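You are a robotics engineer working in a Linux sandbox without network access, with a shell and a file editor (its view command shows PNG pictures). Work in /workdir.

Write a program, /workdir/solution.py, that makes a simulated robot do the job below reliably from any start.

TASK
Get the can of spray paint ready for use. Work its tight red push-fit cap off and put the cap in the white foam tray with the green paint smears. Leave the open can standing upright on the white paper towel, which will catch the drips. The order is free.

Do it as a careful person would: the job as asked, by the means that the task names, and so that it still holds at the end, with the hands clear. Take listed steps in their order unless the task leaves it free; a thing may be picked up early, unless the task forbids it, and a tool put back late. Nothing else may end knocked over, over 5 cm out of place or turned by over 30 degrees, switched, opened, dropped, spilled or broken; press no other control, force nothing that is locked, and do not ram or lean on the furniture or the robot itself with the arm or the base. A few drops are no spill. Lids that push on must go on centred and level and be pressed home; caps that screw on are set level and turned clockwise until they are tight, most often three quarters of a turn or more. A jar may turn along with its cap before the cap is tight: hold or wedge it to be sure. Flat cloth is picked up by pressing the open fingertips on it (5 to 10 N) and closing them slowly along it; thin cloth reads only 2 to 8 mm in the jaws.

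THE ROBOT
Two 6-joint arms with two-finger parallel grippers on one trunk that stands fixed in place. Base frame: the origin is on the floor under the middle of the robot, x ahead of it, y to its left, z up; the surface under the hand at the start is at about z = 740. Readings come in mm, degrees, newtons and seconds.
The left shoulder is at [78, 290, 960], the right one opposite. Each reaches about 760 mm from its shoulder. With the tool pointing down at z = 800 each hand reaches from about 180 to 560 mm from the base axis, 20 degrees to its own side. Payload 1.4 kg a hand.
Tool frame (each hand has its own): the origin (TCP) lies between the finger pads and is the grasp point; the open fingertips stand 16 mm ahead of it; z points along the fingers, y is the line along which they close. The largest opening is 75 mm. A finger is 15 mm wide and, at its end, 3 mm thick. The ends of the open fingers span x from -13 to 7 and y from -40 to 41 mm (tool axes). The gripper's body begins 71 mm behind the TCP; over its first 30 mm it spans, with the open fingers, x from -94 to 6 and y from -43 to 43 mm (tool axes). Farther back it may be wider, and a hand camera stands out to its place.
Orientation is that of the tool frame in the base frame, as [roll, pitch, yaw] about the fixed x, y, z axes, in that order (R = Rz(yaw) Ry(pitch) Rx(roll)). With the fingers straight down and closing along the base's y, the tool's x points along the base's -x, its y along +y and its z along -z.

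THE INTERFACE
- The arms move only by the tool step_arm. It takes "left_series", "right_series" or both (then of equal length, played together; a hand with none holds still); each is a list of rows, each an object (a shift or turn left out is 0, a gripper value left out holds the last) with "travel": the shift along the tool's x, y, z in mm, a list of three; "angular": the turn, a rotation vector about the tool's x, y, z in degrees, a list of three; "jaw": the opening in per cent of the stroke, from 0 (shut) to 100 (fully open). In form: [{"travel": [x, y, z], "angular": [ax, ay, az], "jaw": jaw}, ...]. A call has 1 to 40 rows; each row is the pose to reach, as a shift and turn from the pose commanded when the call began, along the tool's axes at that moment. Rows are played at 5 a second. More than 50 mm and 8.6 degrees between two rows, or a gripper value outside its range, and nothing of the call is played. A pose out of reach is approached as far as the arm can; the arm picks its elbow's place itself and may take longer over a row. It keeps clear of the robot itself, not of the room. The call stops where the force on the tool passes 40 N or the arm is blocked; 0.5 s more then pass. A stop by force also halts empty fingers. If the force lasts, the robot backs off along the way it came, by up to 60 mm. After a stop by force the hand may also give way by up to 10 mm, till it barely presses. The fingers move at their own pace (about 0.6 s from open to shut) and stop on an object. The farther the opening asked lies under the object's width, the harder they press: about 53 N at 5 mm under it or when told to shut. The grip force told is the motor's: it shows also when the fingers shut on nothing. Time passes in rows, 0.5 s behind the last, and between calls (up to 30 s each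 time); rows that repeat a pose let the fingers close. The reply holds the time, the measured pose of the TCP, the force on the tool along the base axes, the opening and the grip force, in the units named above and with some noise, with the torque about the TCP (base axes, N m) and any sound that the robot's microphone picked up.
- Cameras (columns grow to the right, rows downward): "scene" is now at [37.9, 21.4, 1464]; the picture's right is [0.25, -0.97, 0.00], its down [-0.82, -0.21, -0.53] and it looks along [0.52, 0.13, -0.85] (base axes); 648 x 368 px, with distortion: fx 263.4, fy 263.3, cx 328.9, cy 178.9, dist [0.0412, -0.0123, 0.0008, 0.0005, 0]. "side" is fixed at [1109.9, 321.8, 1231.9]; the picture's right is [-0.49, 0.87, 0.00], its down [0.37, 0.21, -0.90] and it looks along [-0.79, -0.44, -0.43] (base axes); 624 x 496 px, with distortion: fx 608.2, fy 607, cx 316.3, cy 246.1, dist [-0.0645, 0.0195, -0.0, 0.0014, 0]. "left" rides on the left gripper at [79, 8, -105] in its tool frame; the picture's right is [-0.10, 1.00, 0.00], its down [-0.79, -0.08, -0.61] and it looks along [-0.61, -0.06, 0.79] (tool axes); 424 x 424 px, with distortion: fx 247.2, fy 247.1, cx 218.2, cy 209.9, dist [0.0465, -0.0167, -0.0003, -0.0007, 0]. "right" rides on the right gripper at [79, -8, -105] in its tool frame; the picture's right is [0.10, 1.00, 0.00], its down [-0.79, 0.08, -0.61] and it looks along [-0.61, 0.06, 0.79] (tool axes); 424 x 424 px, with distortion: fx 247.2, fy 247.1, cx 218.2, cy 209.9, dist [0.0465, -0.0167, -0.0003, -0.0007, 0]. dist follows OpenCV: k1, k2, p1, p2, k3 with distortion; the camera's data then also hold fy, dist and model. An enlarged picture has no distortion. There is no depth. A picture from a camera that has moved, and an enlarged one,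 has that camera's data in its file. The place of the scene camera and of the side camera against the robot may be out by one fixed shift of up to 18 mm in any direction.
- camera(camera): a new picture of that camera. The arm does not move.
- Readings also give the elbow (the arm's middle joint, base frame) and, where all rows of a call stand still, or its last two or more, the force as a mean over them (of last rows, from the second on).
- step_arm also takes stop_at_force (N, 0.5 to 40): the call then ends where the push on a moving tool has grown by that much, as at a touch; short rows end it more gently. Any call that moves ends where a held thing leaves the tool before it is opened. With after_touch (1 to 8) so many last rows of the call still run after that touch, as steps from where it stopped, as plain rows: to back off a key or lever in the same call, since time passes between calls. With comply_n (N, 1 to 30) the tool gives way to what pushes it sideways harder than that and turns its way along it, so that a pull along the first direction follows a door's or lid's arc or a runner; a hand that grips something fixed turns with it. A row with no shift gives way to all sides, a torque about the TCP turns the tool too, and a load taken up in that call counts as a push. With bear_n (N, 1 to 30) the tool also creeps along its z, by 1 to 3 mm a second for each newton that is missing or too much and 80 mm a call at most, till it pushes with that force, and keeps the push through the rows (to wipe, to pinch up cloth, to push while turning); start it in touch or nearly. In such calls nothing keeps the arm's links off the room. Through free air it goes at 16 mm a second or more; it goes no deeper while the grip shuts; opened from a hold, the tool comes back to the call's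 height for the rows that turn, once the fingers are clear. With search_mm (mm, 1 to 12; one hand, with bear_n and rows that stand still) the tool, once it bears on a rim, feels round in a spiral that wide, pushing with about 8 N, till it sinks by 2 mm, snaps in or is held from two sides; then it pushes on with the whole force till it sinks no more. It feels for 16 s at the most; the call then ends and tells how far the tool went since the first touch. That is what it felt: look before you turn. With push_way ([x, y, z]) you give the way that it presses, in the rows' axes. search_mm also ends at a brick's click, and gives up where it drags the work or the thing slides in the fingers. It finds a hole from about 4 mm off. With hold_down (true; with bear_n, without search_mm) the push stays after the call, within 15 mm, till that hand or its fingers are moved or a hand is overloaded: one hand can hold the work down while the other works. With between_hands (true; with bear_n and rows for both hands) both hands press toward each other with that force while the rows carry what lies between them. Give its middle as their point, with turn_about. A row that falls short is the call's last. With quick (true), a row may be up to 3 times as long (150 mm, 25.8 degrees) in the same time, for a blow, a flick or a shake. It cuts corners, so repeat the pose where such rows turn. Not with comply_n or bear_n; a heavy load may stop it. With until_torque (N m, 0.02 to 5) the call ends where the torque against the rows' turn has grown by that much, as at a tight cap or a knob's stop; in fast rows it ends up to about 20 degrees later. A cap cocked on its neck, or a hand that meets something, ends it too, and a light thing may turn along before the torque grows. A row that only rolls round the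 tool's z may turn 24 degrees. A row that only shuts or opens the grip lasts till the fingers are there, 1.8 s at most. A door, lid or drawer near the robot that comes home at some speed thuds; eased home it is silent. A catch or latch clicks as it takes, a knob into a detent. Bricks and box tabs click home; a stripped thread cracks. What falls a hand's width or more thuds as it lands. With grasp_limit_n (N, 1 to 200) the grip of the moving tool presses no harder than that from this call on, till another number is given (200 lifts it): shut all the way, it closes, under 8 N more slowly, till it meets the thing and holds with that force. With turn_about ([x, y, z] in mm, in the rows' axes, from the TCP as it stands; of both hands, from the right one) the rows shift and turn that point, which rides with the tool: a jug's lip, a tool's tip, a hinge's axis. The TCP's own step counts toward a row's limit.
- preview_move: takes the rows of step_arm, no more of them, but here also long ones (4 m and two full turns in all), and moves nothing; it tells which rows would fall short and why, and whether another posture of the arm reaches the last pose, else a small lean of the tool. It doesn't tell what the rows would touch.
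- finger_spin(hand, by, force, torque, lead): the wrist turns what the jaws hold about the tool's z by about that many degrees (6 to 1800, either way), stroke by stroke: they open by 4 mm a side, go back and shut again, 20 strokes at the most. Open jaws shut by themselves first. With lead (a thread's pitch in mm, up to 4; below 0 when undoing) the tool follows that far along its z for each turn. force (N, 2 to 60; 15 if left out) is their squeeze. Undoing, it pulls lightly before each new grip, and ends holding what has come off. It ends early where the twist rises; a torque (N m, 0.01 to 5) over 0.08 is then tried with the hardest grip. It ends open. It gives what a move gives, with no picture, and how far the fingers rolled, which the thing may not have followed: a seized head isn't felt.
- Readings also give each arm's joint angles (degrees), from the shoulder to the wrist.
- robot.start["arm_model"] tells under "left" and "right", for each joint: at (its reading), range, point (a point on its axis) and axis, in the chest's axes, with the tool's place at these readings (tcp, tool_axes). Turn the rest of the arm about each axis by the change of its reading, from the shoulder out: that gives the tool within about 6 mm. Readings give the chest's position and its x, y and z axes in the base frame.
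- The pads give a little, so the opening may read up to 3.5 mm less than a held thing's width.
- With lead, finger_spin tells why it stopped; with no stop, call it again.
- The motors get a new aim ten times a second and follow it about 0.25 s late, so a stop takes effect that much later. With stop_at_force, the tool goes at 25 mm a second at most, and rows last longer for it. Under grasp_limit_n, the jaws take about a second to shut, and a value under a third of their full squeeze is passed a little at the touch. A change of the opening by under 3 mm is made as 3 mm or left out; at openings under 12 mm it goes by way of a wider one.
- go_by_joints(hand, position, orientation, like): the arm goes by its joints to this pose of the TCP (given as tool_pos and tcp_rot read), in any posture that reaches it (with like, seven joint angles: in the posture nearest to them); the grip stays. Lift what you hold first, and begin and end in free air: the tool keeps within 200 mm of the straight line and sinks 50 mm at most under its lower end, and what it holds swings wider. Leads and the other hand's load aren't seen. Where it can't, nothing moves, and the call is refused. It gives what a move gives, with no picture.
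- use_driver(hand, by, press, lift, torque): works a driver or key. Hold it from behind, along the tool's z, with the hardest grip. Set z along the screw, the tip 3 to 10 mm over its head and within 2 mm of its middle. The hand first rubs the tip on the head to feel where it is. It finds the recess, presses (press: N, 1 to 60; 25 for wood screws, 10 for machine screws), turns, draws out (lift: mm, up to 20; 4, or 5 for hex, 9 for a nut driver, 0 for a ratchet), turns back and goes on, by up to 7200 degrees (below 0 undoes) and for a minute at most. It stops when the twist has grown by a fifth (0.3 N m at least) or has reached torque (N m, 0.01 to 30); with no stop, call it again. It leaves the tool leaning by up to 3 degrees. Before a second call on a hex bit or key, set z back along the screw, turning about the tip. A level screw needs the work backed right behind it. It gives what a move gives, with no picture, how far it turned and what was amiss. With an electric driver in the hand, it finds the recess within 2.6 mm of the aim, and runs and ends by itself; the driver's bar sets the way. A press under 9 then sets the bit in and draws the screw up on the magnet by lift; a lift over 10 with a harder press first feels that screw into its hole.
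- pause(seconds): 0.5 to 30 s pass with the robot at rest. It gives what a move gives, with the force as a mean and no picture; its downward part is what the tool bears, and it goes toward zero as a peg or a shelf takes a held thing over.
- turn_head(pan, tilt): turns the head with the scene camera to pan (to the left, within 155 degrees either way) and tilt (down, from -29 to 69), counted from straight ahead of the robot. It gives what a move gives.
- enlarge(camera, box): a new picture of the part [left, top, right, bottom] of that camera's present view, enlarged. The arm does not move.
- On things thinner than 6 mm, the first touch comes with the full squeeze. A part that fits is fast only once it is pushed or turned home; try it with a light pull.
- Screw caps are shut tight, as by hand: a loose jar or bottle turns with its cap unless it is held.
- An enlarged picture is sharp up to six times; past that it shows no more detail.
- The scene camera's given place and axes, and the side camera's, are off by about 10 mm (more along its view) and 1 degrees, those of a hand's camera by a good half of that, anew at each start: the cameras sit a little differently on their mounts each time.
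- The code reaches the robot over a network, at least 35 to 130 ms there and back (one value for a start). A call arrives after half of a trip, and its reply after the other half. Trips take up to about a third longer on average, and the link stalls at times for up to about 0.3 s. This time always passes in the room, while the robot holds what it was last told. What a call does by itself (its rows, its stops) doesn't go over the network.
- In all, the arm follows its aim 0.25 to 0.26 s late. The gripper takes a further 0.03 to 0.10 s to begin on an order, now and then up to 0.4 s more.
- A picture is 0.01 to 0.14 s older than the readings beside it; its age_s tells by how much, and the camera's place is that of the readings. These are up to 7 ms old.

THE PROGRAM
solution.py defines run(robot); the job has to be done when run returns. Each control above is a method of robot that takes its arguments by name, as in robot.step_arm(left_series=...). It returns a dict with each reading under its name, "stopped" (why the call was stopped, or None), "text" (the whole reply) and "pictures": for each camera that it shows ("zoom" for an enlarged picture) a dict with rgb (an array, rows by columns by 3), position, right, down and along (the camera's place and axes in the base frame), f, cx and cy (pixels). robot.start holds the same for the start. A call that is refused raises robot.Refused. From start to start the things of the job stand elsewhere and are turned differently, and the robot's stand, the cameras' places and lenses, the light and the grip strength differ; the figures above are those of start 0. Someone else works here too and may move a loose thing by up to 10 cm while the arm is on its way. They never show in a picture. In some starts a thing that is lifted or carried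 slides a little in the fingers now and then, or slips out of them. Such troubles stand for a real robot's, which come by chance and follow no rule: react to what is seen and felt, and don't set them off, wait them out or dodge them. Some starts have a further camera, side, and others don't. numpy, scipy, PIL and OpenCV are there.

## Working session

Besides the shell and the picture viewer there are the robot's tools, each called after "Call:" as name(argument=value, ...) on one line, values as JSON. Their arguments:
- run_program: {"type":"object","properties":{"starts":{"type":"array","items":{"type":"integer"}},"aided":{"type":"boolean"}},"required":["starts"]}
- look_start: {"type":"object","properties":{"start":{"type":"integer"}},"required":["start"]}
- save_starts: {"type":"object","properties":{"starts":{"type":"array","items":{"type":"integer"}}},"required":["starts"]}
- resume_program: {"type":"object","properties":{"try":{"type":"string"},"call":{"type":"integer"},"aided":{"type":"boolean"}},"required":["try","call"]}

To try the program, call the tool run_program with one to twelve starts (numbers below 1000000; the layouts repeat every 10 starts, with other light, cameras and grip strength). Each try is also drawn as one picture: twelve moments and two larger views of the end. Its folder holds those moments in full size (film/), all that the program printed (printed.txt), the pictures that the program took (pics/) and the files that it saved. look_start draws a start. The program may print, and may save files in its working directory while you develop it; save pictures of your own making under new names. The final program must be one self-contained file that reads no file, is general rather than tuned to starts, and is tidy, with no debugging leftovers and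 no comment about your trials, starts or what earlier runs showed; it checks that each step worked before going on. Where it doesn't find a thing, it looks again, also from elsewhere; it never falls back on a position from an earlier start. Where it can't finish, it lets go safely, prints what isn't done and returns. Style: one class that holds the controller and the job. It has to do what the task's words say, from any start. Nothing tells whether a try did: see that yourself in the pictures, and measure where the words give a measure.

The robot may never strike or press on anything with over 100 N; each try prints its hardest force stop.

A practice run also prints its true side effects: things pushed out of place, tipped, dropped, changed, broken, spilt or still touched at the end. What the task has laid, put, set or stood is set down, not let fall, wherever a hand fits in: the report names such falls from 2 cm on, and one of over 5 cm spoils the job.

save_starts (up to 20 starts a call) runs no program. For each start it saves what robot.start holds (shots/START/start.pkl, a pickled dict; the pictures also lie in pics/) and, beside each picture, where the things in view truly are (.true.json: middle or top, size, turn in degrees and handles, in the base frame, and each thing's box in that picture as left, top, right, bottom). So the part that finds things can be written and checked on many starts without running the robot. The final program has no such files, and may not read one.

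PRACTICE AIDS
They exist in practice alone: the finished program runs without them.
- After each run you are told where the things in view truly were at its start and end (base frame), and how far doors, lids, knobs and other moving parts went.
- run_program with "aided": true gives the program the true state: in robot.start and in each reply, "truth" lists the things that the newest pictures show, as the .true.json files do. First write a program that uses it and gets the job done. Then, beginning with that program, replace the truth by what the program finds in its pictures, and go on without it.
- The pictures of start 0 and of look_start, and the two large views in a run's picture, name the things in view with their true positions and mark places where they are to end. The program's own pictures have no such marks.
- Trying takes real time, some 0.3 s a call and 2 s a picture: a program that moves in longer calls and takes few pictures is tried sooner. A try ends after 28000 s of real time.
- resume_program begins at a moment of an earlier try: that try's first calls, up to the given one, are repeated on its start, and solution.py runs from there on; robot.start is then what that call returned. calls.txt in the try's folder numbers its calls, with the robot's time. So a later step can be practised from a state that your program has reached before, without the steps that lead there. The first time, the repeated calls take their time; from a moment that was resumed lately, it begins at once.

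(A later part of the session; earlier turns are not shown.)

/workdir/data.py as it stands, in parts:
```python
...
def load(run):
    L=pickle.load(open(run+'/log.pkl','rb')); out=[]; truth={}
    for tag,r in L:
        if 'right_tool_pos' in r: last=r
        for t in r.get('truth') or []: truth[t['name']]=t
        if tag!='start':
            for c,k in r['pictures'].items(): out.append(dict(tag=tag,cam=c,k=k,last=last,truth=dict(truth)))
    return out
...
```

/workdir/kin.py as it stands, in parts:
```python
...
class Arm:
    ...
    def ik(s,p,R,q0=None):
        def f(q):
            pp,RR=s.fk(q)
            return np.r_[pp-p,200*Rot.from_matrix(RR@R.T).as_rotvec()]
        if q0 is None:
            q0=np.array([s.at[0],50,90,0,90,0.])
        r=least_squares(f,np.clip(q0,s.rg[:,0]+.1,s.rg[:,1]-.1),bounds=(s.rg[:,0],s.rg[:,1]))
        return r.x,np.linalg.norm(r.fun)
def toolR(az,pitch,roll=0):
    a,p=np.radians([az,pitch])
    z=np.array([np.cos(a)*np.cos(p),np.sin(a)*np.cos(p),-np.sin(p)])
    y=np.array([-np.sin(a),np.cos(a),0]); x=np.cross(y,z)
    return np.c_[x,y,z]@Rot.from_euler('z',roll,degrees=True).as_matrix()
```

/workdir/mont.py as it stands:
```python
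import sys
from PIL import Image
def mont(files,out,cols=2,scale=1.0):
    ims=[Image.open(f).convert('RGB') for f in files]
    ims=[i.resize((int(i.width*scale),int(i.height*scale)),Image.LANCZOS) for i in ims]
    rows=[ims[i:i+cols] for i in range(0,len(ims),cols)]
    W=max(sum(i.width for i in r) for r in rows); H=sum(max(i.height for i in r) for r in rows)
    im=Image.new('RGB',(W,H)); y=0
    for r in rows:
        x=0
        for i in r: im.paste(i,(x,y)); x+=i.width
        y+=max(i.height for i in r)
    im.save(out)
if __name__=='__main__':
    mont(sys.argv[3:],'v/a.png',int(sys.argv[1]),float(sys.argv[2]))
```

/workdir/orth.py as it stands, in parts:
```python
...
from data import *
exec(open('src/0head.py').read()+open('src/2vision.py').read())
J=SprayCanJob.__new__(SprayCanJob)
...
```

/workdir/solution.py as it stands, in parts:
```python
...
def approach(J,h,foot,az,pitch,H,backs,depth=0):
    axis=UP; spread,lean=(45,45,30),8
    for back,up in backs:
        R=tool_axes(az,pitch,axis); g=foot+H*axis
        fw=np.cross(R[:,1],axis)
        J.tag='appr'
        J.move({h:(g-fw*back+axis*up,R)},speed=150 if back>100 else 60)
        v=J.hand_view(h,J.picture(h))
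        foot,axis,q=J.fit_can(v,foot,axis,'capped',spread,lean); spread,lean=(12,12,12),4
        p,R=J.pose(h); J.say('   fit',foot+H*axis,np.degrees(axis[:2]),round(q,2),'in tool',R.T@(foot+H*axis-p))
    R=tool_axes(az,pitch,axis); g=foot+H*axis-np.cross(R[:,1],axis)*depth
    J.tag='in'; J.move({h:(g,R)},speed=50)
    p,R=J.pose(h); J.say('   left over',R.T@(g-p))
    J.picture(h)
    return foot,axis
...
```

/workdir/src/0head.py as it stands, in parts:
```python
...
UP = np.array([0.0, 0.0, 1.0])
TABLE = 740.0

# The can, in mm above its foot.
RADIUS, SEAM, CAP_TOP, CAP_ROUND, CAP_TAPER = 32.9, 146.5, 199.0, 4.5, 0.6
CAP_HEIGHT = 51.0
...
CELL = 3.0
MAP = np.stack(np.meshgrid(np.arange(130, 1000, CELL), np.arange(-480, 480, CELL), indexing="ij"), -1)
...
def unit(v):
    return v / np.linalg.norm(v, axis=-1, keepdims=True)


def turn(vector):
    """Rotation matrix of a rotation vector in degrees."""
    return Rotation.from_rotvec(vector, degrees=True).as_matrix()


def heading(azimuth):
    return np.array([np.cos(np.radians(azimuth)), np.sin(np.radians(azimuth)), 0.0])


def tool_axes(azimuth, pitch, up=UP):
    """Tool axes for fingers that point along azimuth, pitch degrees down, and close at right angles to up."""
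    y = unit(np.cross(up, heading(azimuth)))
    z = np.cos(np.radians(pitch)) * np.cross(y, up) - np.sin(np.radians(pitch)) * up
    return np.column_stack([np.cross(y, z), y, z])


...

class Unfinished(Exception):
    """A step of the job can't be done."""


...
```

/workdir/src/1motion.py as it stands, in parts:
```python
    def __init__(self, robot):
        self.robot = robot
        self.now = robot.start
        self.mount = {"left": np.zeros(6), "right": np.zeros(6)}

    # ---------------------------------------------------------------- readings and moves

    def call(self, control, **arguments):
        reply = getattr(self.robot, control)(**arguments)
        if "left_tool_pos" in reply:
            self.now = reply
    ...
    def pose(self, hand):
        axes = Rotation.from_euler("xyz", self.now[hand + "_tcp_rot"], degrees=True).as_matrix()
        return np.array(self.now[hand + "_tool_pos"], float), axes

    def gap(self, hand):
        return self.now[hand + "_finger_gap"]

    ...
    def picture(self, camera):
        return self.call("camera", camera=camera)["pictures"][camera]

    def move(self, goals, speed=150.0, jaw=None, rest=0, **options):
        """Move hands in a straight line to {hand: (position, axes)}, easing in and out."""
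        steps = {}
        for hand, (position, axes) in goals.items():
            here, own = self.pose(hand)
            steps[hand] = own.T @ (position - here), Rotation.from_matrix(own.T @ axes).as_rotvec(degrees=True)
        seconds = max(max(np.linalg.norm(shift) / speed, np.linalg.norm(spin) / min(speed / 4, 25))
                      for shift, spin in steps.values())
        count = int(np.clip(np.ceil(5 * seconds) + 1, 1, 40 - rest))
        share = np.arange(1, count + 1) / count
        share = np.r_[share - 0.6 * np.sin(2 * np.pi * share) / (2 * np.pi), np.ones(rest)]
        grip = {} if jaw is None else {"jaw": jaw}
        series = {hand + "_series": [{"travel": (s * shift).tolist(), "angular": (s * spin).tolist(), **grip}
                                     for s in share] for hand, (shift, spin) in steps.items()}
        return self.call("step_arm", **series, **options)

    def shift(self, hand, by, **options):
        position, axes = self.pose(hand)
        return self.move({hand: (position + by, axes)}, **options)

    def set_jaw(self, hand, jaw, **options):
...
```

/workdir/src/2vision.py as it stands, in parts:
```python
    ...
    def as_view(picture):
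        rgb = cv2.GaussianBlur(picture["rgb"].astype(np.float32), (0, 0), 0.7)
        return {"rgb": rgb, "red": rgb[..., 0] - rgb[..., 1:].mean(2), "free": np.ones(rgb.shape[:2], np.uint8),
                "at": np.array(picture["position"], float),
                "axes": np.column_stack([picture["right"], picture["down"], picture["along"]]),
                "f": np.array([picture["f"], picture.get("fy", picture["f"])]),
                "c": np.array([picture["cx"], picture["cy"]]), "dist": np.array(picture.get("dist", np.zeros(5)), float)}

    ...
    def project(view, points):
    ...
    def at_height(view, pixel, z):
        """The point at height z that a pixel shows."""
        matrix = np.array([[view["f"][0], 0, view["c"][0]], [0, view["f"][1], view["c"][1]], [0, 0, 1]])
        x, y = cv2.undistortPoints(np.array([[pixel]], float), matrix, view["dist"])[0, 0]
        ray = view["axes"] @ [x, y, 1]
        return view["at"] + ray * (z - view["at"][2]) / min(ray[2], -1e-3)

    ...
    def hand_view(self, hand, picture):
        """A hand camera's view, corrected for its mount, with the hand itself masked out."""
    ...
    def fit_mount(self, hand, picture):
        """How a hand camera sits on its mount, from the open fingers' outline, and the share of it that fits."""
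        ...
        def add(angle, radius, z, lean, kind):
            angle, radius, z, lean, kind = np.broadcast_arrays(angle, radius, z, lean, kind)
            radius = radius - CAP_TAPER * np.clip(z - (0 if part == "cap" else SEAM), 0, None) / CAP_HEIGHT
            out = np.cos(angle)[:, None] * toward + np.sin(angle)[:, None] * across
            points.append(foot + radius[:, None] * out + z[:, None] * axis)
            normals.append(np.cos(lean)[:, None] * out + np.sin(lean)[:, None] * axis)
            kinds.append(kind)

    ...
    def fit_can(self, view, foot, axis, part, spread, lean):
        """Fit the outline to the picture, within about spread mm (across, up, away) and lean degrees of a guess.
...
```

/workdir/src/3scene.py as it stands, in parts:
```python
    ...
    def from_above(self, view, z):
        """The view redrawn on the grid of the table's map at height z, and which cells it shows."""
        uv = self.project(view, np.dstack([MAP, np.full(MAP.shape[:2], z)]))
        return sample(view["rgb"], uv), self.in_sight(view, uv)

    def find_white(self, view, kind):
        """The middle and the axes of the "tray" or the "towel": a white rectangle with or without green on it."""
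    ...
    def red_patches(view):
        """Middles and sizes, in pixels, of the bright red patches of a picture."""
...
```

```bash
cd /workdir; cat > reach.py <<'E'
from kin import *
st=pickle.load(open('shots/0/start.pkl','rb'))
Rr,L=Arm(st,'right'),Arm(st,'left')
def e(A,p,az,pl,back):
    R=toolR(az,pl); f=toolR(az,0)[:,2]; r=[A.ik(np.array(p)-b*f+[0,0,u],R,np.array([20,50,90,0,90,0.])) for b,u in back]
    return int(max(x[1] for x in r))
for az in(90,85):
  print('az',az)
  for x in (540,520,500,480,460,430,400):
    print(x,[(y,e(Rr,[x,y,840],az,10,((0,0),(130,60))),e(L,[x,y,918],az-180,42,((0,0),(0,70),(120,25)))) for y in(160,120,80,40,0,-40,-80)])
E
python3 reach.py; P=runs/004_start2/pics; python3 mont.py 4 1 $P/016_right.png $P/018_right.png $P/028_left.png $P/035_left.png
```

```text
az 90
540 [(160, 0, 13), (120, 0, 4), (80, 0, 0), (40, 0, 3), (0, 0, 8), (-40, 0, 14), (-80, 11, 23)]
520 [(160, 0, 7), (120, 0, 0), (80, 0, 0), (40, 0, 0), (0, 0, 0), (-40, 0, 4), (-80, 9, 13)]
500 [(160, 0, 2), (120, 0, 0), (80, 0, 0), (40, 0, 0), (0, 0, 0), (-40, 0, 0), (-80, 9, 3)]
480 [(160, 0, 0), (120, 0, 0), (80, 0, 0), (40, 0, 0), (0, 0, 0), (-40, 0, 0), (-80, 10, 0)]
460 [(160, 0, 0), (120, 0, 0), (80, 0, 0), (40, 0, 0), (0, 0, 0), (-40, 0, 0), (-80, 11, 0)]
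430 [(160, 0, 0), (120, 0, 0), (80, 0, 0), (40, 0, 0), (0, 0, 0), (-40, 0, 0), (-80, 13, 0)]
400 [(160, 0, 0), (120, 0, 0), (80, 0, 0), (40, 0, 0), (0, 0, 0), (-40, 0, 0), (-80, 15, 0)]
az 85
540 [(160, 0, 27), (120, 0, 18), (80, 0, 11), (40, 0, 11), (0, 0, 15), (-40, 0, 22), (-80, 0, 30)]
520 [(160, 0, 20), (120, 0, 11), (80, 0, 4), (40, 0, 0), (0, 0, 5), (-40, 0, 12), (-80, 0, 20)]
500 [(160, 0, 15), (120, 0, 5), (80, 0, 0), (40, 0, 0), (0, 0, 0), (-40, 0, 1), (-80, 0, 10)]
480 [(160, 0, 10), (120, 0, 0), (80, 0, 0), (40, 0, 0), (0, 0, 0), (-40, 0, 0), (-80, 0, 0)]
460 [(160, 0, 5), (120, 0, 0), (80, 0, 0), (40, 0, 0), (0, 0, 0), (-40, 0, 0), (-80, 0, 0)]
430 [(160, 0, 0), (120, 0, 0), (80, 0, 0), (40, 0, 0), (0, 0, 0), (-40, 0, 0), (-80, 1, 0)]
400 [(160, 0, 0), (120, 0, 0), (80, 0, 0), (40, 0, 0), (0, 0, 0), (-40, 0, 0), (-80, 3, 0)]
```

View /workdir/v/a.png

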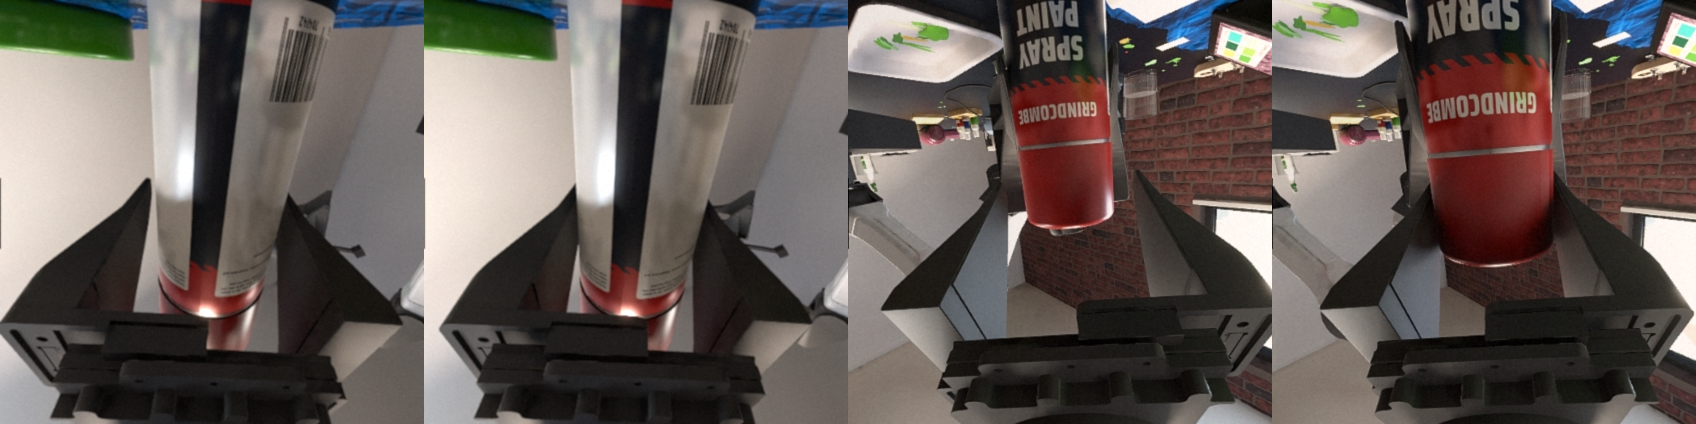

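```bash
cd /workdir; python3 - <<'E'
s=open('src/0head.py').read()
s=s.replace('''class Unfinished(Exception):
    """A step of the job can't be done."""
''','''def azimuth_of(v):
    return np.degrees(np.arctan2(v[1], v[0]))


def apart(a, b):
    """Distance on the table's plane."""
    return np.linalg.norm(np.asarray(a)[..., :2] - np.asarray(b)[..., :2], axis=-1)


class Setback(Exception):
    """A step did not work out; the job goes on from a fresh look."""
''')
s=s.replace('TABLE = 740.0\n','''TABLE = 740.0
BASE = {"left": np.array([60.0, 300.0, TABLE]), "right": np.array([60.0, -300.0, TABLE])}
SIDE = {"left": 1, "right": -1}
''')
open('src/0head.py','w').write(s)
s=open('src/1motion.py').read()
s=s.replace('''np.zeros(6)}
''','''np.zeros(6)}
        self.load = {"left": None, "right": None}
        self.offset = {}
        self.low = set()
        self.parked = set()
        self.seen = {}
''',1)
s=s.replace('''        return self.call("step_arm", **series, **options)
''','''        self.parked -= set(goals)
        return self.call("step_arm", **series, **options)

    def go(self, hand, position, axes, within=None, **options):
        """Move one hand through free air; with within, correct until it is that near."""
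        for _ in range(3):
            stopped = self.move({hand: (position, axes)}, **options)["stopped"]
            self.check_load(hand)
            if stopped:
                raise Setback(f"the {hand} hand was stopped: {stopped}")
            if within is None or np.linalg.norm(self.pose(hand)[0] - position) < within:
                break

    def check_load(self, hand):
        thing = self.load[hand]
        if thing and not 45 < self.gap(hand) < 71:
            self.load[hand] = None
            raise Setback(f"the {thing} has left the {hand} hand")
''',1)
s=s.replace('''    def shift(self, hand, by, **options):
        position, axes = self.pose(hand)
        return self.move({hand: (position + by, axes)}, **options)
''','''    def shift(self, hand, by, **options):
        position, axes = self.pose(hand)
        self.go(hand, position + by, axes, **options)
''')
open('src/1motion.py','w').write(s)
s=open('src/3scene.py').read()
s+='''    def close_up(self, view, point, half):
        """An enlarged view of the scene camera, half mm round a point."""
        u, v = self.project(view, point)
        reach = half * view["f"][0] / np.linalg.norm(point - view["at"])
        rows, columns = view["free"].shape
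        box = np.clip([u - 1.2 * reach, v - reach, u + 1.2 * reach, v + reach], 0, [columns, rows] * 2)
        return self.as_view(self.call("enlarge", camera="scene", box=box.astype(int).tolist())["pictures"]["zoom"])

    def find_red(self, view):
        """The can and the loose cap, each as its part, foot and axis."""
        found = {}
        for pixel, area in self.red_patches(view)[:5]:
            point = self.at_height(view, pixel, TABLE + 80)
            area *= (np.linalg.norm(point - view["at"]) / view["f"][0]) ** 2
            if area < 150 or not (100 < point[0] < 1100 and abs(point[1]) < 560):
                continue
            zoom, fits = self.close_up(view, point, 150), []
            for part, z in (("capped", 175), ("open", 135), ("cap", 35)):
                guess = self.at_height(view, pixel, TABLE + z) - z * UP
                foot, axis, quality = self.fit_can(zoom, guess, UP, part, (25, 20, 35), 0)
                foot = self.at_height(zoom, self.project(zoom, foot), TABLE)
                fits.append({"part": part, "foot": foot, "axis": axis, "quality": quality})
            self.debug(fits)
            fit = max(fits, key=lambda fit: fit["quality"])
            name = "cap" if fit["part"] == "cap" else "can"
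            if fit["quality"] > max(0.6, found.get(name, {}).get("quality", 0)):
                found[name] = fit
            if fit["part"] == "capped" and "can" in found:
                break
        return found

    def survey(self):
        """Look the table over with the hands out of the way."""
        for pan, tilt in ((0, 55), (-15, 48), (15, 62)):
            self.call("turn_head", pan=pan, tilt=tilt)
            view = self.as_view(self.picture("scene"))
            self.seen = dict(self.find_red(view), view=view)
            for kind in ("tray", "towel"):
                score, middle, axes = self.find_white(view, kind)
                self.debug(kind, score, middle)
                if score > 0.4:
                    self.seen[kind] = {"middle": middle, "axes": axes}
            if {"can", "tray", "towel"} <= set(self.seen):
                return
        raise Setback("can't find the " + " and the ".join({"can", "tray", "towel"} - set(self.seen)))

    def room_map(self):
        """For each cell of the map, how far the bare blue table or sheet reaches round it, the can aside."""
        view, can = self.seen["view"], self.seen["can"]
        rgb, seen = self.from_above(view, TABLE)
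        bare = (seen & (rgb[..., 2] > 1.25 * rgb[..., 0])).astype(np.uint8)
        bare = cv2.morphologyEx(bare, cv2.MORPH_CLOSE, np.ones((11, 11), np.uint8))
        outline = self.project(view, self.outline(view["at"], can["foot"], can["axis"], can["part"])[0])
        cells = np.array([self.at_height(view, pixel, TABLE)[:2] for pixel in outline]) - MAP[0, 0]
        hull = cv2.convexHull((cells[:, ::-1] / CELL).astype(np.int32))
        cv2.fillConvexPoly(bare, hull, 1)
        cv2.polylines(bare, [hull], True, 1, 5)
        return CELL * cv2.distanceTransform(bare, cv2.DIST_L2, 5)

    def work_spot(self):
        """A free place where the hands can face each other, with room for the camera under the right one."""
        room = self.room_map()
        camera_room = np.roll(room, int(117 / CELL), axis=1)
        x, y = MAP[..., 0], MAP[..., 1]
        score = np.minimum(room, 90) + 0.7 * np.minimum(camera_room, 35) - 0.1 * apart(MAP, [490, 40])
        score -= 3 * np.maximum(np.maximum(x - 512, 400 - x), 0) + 3 * np.maximum(np.maximum(y - 125, -20 - y), 0)
        stay = apart(MAP, self.seen["can"]["foot"]) < CELL
        best = np.unravel_index(np.argmax(score + 30 * stay), score.shape)
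        return np.r_[MAP[best], TABLE]

'''
open('src/3scene.py','w').write(s)
E
cat > src/4job.py <<'E'
    # ---------------------------------------------------------------- taking and setting down

    def park(self, hand):
        """Open a hand, back it away from whatever it stood at and put it out of the scene camera's way."""
        if hand in self.parked:
            return
        if self.gap(hand) < 73:
            self.set_jaw(hand, 100)
        position, axes = self.pose(hand)
        if hand in self.low:
            back = -axes[:, 2] * [1, 1, 0] + UP * max(-axes[2, 2], 0.25)
            self.move({hand: (position + 90 * unit(back), axes)}, speed=70)
            self.low.discard(hand)
            position = self.pose(hand)[0]
        if position[2] < 980:
            self.move({hand: (np.r_[position[:2], 1000], axes)})
        self.move({hand: (np.array([280, 430 * SIDE[hand], 1030]), tool_axes(20 * SIDE[hand], 80))})
        self.parked.add(hand)

    def calibrate(self, hand):
        for _ in range(3):
            mount, quality = self.fit_mount(hand, self.picture(hand))
            self.debug("mount", mount, quality)
            if quality > 0.7:
                self.mount[hand] = mount
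                return
            position, axes = self.pose(hand)
            self.go(hand, position, axes @ turn([0, 0, 20]))

    def take(self, hand, thing, azimuth, pitch, height):
        """Close in on the can or the cap under the hand camera's guidance, and grip it height mm over its foot."""
        foot, axis = thing["foot"] + self.offset.get(hand, 0), thing["axis"]
        spread, lean = (50, 45, 45), 8
        for back, up, nod in ((210, 110, 15), (135, 55, 5), (85, 22, 0), (50, 7, 0)):
            axes = tool_axes(azimuth, pitch + nod * (pitch < 30), axis)
            goal = foot + (height + up) * axis - back * np.cross(axes[:, 1], axis)
            self.go(hand, goal, axes, speed=150 if back > 200 else 70)
            self.low.add(hand)
            view = self.hand_view(hand, self.picture(hand))
            foot, axis, quality = self.fit_can(view, foot, axis, thing["part"], spread, lean)
            self.debug("fit", back, foot + height * axis, np.degrees(axis[:2]), quality)
            if quality < 0.68:
                raise Setback(f"the {hand} camera has lost sight of the {thing['part']} can")
            spread, lean = (14, 14, 16), 4
        axes = tool_axes(azimuth, pitch, axis)
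        goal = foot + height * axis
        self.go(hand, goal - 28 * np.cross(axes[:, 1], axis), axes, speed=40)
        self.go(hand, goal, axes, speed=40, within=4.5)
        self.debug("left over", axes.T @ (goal - self.pose(hand)[0]))
        self.set_jaw(hand, 0)
        if not 58 < self.gap(hand) < 69:
            raise Setback(f"the {hand} hand has missed its grip")
        self.offset[hand] = foot + height * (axis - UP) - thing["foot"]
        self.grip[hand] = {"height": height, "pitch": pitch}

    def carry(self, hand, place, azimuth, clear):
        """Lift the load clear mm over the table and bring it over a place that the scene camera has given."""
        grip = self.grip[hand]
        goal = place + self.offset[hand] + (grip["height"] + clear) * UP
        position, axes = self.pose(hand)
        if position[2] < goal[2]:
            self.go(hand, np.r_[position[:2], goal[2]], axes, speed=50, within=7)
        swing = (azimuth - azimuth_of(axes[:, 1]) + 270) % 360 - 180
        axes = turn(swing * UP) @ axes
        self.go(hand, np.r_[goal[:2], max(goal[2], position[2])], axes, speed=90)
        self.go(hand, goal, axes, speed=70, within=5)

    def set_down(self, hand):
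        """Lower the load until the hand stops following, take the push off it, and let go."""
        x, y, z = self.pose(hand)[0]
        lag, followed = 0.0, False
        for _ in range(16):
            self.shift(hand, -8 * UP, speed=30)
            sunk, z = z - self.pose(hand)[0][2], self.pose(hand)[0][2]
            lag = 0.0 if sunk > 4 else lag + 8 - sunk
            followed = followed or sunk > 4
            if lag > (17 if followed else 38):
                break
        self.debug("down", lag, followed)
        self.shift(hand, min(lag, 20) * UP, speed=40)
        self.set_jaw(hand, 100)
        self.load[hand] = None

    # ---------------------------------------------------------------- the steps of the job

    def move_can(self, place, azimuth=None):
        can = self.seen["can"]
        hand = "right" if apart(can["foot"], BASE["right"]) < max(765, apart(can["foot"], BASE["left"])) else "left"
        self.take(hand, can, azimuth_of(can["foot"] - BASE[hand]), 10, 112)
        self.load[hand] = "can"
        self.carry(hand, place, azimuth_of(place - BASE[hand]), 32)
        self.set_down(hand)

    def uncap(self):
        can = self.seen["can"]
        radial = self.offset.get("right")
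        self.take("right", can, 90, 10, 100)
        self.take("left", can, -90, 42, 178)
        self.debug("offsets", radial, self.offset)
        if radial is not None:
            self.offset["right"] = radial
        start = self.pose("left")[0] - self.pose("right")[0]
        for step in range(14):
            goals = {hand: (self.pose(hand)[0] + by * UP, self.pose(hand)[1]) for hand, by in (("left", 10), ("right", -5))}
            reply = self.move(goals, speed=30)
            rise = (self.pose("left")[0] - self.pose("right")[0] - start)[2]
            self.debug("pull", step, rise)
            if rise > 18:
                break
        else:
            raise Setback("the cap has not come off")
        self.load = {"left": "cap", "right": "can"}
        self.grip["left"]["height"] = 178 - 148
        self.shift("left", (60 - rise) * UP, speed=50, within=8)
        self.shift("left", np.array([25, 90, 0]), speed=70)

    def towel_place(self):
        towel = self.seen["towel"]
        away = towel["middle"] - BASE["right"]
        along = towel["axes"][0] * np.sign(towel["axes"][0] @ away)
        return towel["middle"] - along * np.clip(np.linalg.norm(away) - 720, 0, 30)

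    def put_can(self):
        place = self.towel_place()
        self.carry("right", place, azimuth_of(place - BASE["right"]), 35)
        self.set_down("right")

    def put_cap(self):
        self.park("right")
        place = self.seen["tray"]["middle"]
        azimuth = azimuth_of(place - BASE["left"])
        self.carry("left", place - 120 * heading(azimuth), azimuth, 110)
        self.picture("left")
        self.carry("left", place, azimuth, 45)
        self.picture("left")
        self.picture("scene")
        self.set_down("left")

    def lies_on(self, name, support, slack):
        if name not in self.seen:
            return False
        support = self.seen[support]
        return np.all(np.abs(support["axes"] @ (self.seen[name]["foot"] - support["middle"])) < slack)

    def next_step(self):
        """Do what is due next; True when all is done."""
        if self.load["right"] == "can" and self.load["left"] == "cap":
            return self.put_can()
        if self.load["left"] == "cap":
            return self.put_cap()
        for hand in BASE:
            self.park(hand)
        self.survey()
        can = self.seen["can"]
        if can["part"] == "capped":
            spot = self.work_spot()
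            self.debug("spot", spot)
            return self.move_can(spot) if apart(spot, can["foot"]) > 10 else self.uncap()
        return True

    def run(self):
        for hand in BASE:
            self.park(hand)
            self.calibrate(hand)
        for _ in range(7):
            try:
                if self.next_step():
                    return
            except Setback as setback:
                print(setback)
                self.debug("SETBACK", setback)
E
sed -i 's/        self.offset = {}/        self.offset = {}\n        self.grip = {}/' src/1motion.py
cat > dev.py <<'E'


import pickle, sys, traceback
np.set_printoptions(precision=1, suppress=True, linewidth=220)
class Dev(SprayCanJob):
    def __init__(s, robot):
        s.log=[('start',robot.start)]; s.truth={}; s.tag=''; s.out=open('dev.txt','w'); s.n=0; s.side0=robot.start['pictures'].get('side')
        s.note(robot.start)
        super().__init__(robot)
    def note(s,r):
        for t in r.get('truth') or []: s.truth[t['name']]=t
    def say(s,*a): print(*a,file=s.out,flush=True)
    def debug(s,*a):
        def f(x):
            if isinstance(x,dict): return {k:f(v) for k,v in x.items()}
            if isinstance(x,list): return [f(v) for v in x]
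            if isinstance(x,np.ndarray): return x.round(1).tolist()
            return round(float(x),2) if isinstance(x,(float,np.floating)) else x
        s.say('   #',*[f(x) for x in a])
    def call(s,control,**a):
        fr=sys._getframe(1); names=[]
        while fr: names.append(fr.f_code.co_name); fr=fr.f_back
        s.tag='/'.join(n for n in names[::-1] if n in STEPS)
        r=super().call(control,**a); s.n+=1; s.note(r); s.log.append((s.tag,r))
        if 'left_tool_pos' in r and control!='turn_head':
            hs=[h for h in('left','right') if h+'_series' in a or a.get('hand')==h]
            s.say(s.n,s.tag,'t',r['t'],*['| %s %s %s F%s g%.1f/%.0f'%(h[0].upper(),np.array(r[h+'_tool_pos']),np.array(r[h+'_tcp_rot']).round(),np.array(r[h+'_contact_force']).round(),r[h+'_finger_gap'],r[h+'_gripper_force']) for h in hs],r['stopped'] or '',*[k+':'+str(v) for k,v in r.items() if k not in s.log[0][1] and 'joints allow' not in k and 'mean' not in k])
        elif r.get('truth'): s.say(s.n,s.tag,control,a.get('camera'),[(t['name'][-5:],[int(c) for c in t['centre']],t.get('tilt')) for t in r['truth'] if t['name'] in('lid','spray can','white foam tray','stained paper towel')])
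        return r
    def peek(s,P,half=200):
        k=s.side0
        if k is None: return
        v=s.as_view(k); u=s.project(v,P); h=half*k['f']/np.linalg.norm(np.array(P)-v['at']); H,W=k['rgb'].shape[:2]
        s.call('enlarge',camera='side',box=[int(max(0,u[0]-h*1.3)),int(max(0,u[1]-h)),int(min(W,u[0]+h*1.3)),int(min(H,u[1]+h))])
    def set_jaw(s,hand,jaw,**o):
        r=super().set_jaw(hand,jaw,**o)
        if PEEK: s.peek(s.pose(hand)[0])
        return r
    def dump(s): pickle.dump(s.log,open('log.pkl','wb'))
STEPS={n for n in dir(SprayCanJob) if n[0]!='_'}-{'call','move','go','shift','run','next_step','picture','close_up'}
PEEK=True
def run(robot):
    J=Dev(robot)
    try: J.run()
    except Exception: J.say(traceback.format_exc()); raise
    finally: J.dump()
E
cat > build.sh <<'E'
cat src/0head.py src/1motion.py src/2vision.py src/3scene.py src/4job.py dev.py $1 > solution.py; python3 -c "import solution"
E
sh build.sh
```

```text
(no output)
```

Call:
run_program(starts=[1], aided=true)

```text
start 1: the program ran to its end; ended at 222 s after 148 calls; force stops 0; side effects: spray can tipped; spray can was dropped, not set down; spray can was let fall 7 cm into its place; picture: runs/005_start1/film.png
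truly, at the start (base frame, mm): spray can middle [553.0, 120.0, 830.0], turned 101.0 degrees; white foam tray middle [305.0, -135.0, 751.0], turned 135.0 degrees; stained paper towel middle [659.0, -88.0, 742.0], its own corners [[685.0, 14.0, 741.0], [554.0, -101.0, 741.0], [633.0, -191.0, 741.0], [764.0, -75.0, 741.0]], 100% lying open; black spare pickup middle [423.0, -330.0, 749.0], turned -159.0 degrees; mint spare pickup middle [440.0, -242.0, 749.0], turned -141.0 degrees; cream spare pickup middle [514.0, -239.0, 749.0], turned -118.0 degrees; coil tester middle [560.0, -376.0, 758.0], turned -135.0 degrees; tester power button middle [552.0, -421.0, 776.0], slid to -0.0 (shut 0.0, open 2.0); temperature dial middle [450.0, -492.0, 777.0], turned to 135.0 degrees (shut 0.0, open 270.0); soldering iron lead middle [302.0, -465.0, 748.0]; 9 V cell middle [608.0, -424.0, 773.0], turned -135.0 degrees; soldering station middle [484.0, -554.0, 789.0], turned -135.0 degrees; rinsing glass middle [693.0, -438.0, 786.0], turned -135.0 degrees; tablet middle [798.0, -220.0, 780.0], turned -154.0 degrees; potentiometer in its wooden jig middle [198.0, -651.0, 755.0], turned -149.0 degrees; near third tuning key middle [799.0, -349.0, 747.0], turned to -0.0 degrees (shut 0.0, open 360.0)
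truly, at the end (base frame, mm): spray can middle [687.0, -125.0, 773.0], turned -78.0 degrees; white foam tray middle [309.0, -144.0, 751.0], turned 135.0 degrees; stained paper towel middle [652.0, -89.0, 743.0], its own corners [[680.0, 12.0, 744.0], [550.0, -98.0, 743.0], [628.0, -191.0, 741.0], [753.0, -76.0, 741.0]], 99% lying open; soldering station power button middle [417.0, -534.0, 804.0], slid to -0.0 (shut 0.0, open 2.0); soldering iron lead middle [302.0, -465.0, 748.0]; temperature dial middle [450.0, -492.0, 777.0], turned to 135.0 degrees (shut 0.0, open 270.0); soldering iron middle [354.0, -651.0, 778.0], turned -135.0 degrees; black spare pickup middle [423.0, -330.0, 749.0], turned -159.0 degrees; soldering station middle [484.0, -554.0, 789.0], turned -135.0 degrees; potentiometer in its wooden jig middle [198.0, -651.0, 755.0], turned -149.0 degrees; soldering iron stand middle [359.0, -656.0, 768.0], turned -135.0 degrees; mint spare pickup middle [440.0, -242.0, 749.0], turned -141.0 degrees; tester power button middle [552.0, -421.0, 776.0], slid to -0.0 (shut 0.0, open 2.0); lid middle [309.0, -139.0, 770.0], turned 128.0 degrees; coil tester middle [560.0, -376.0, 758.0], turned -135.0 degrees; cream spare pickup middle [514.0, -239.0, 749.0], turned -118.0 degrees
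truly, parts that move: tester power button slides from 0 (shut) to 2 (open) mm: -0 at the start, -0 to -0 on the way, -0 at the end; temperature dial turns from 0 (shut) to 270 (open) degrees: 135 at the start, 135 to 135 on the way, 135 at the end; near third tuning key turns from 0 (shut) to 360 (open) degrees: -0 at the start, -0 to -0 on the way, -0 at the end; soldering station power button slides from 0 (shut) to 2 (open) mm: -0 at the start, -0 to -0 on the way, -0 at the end
can't find the can
can't find the can
can't find the can
```

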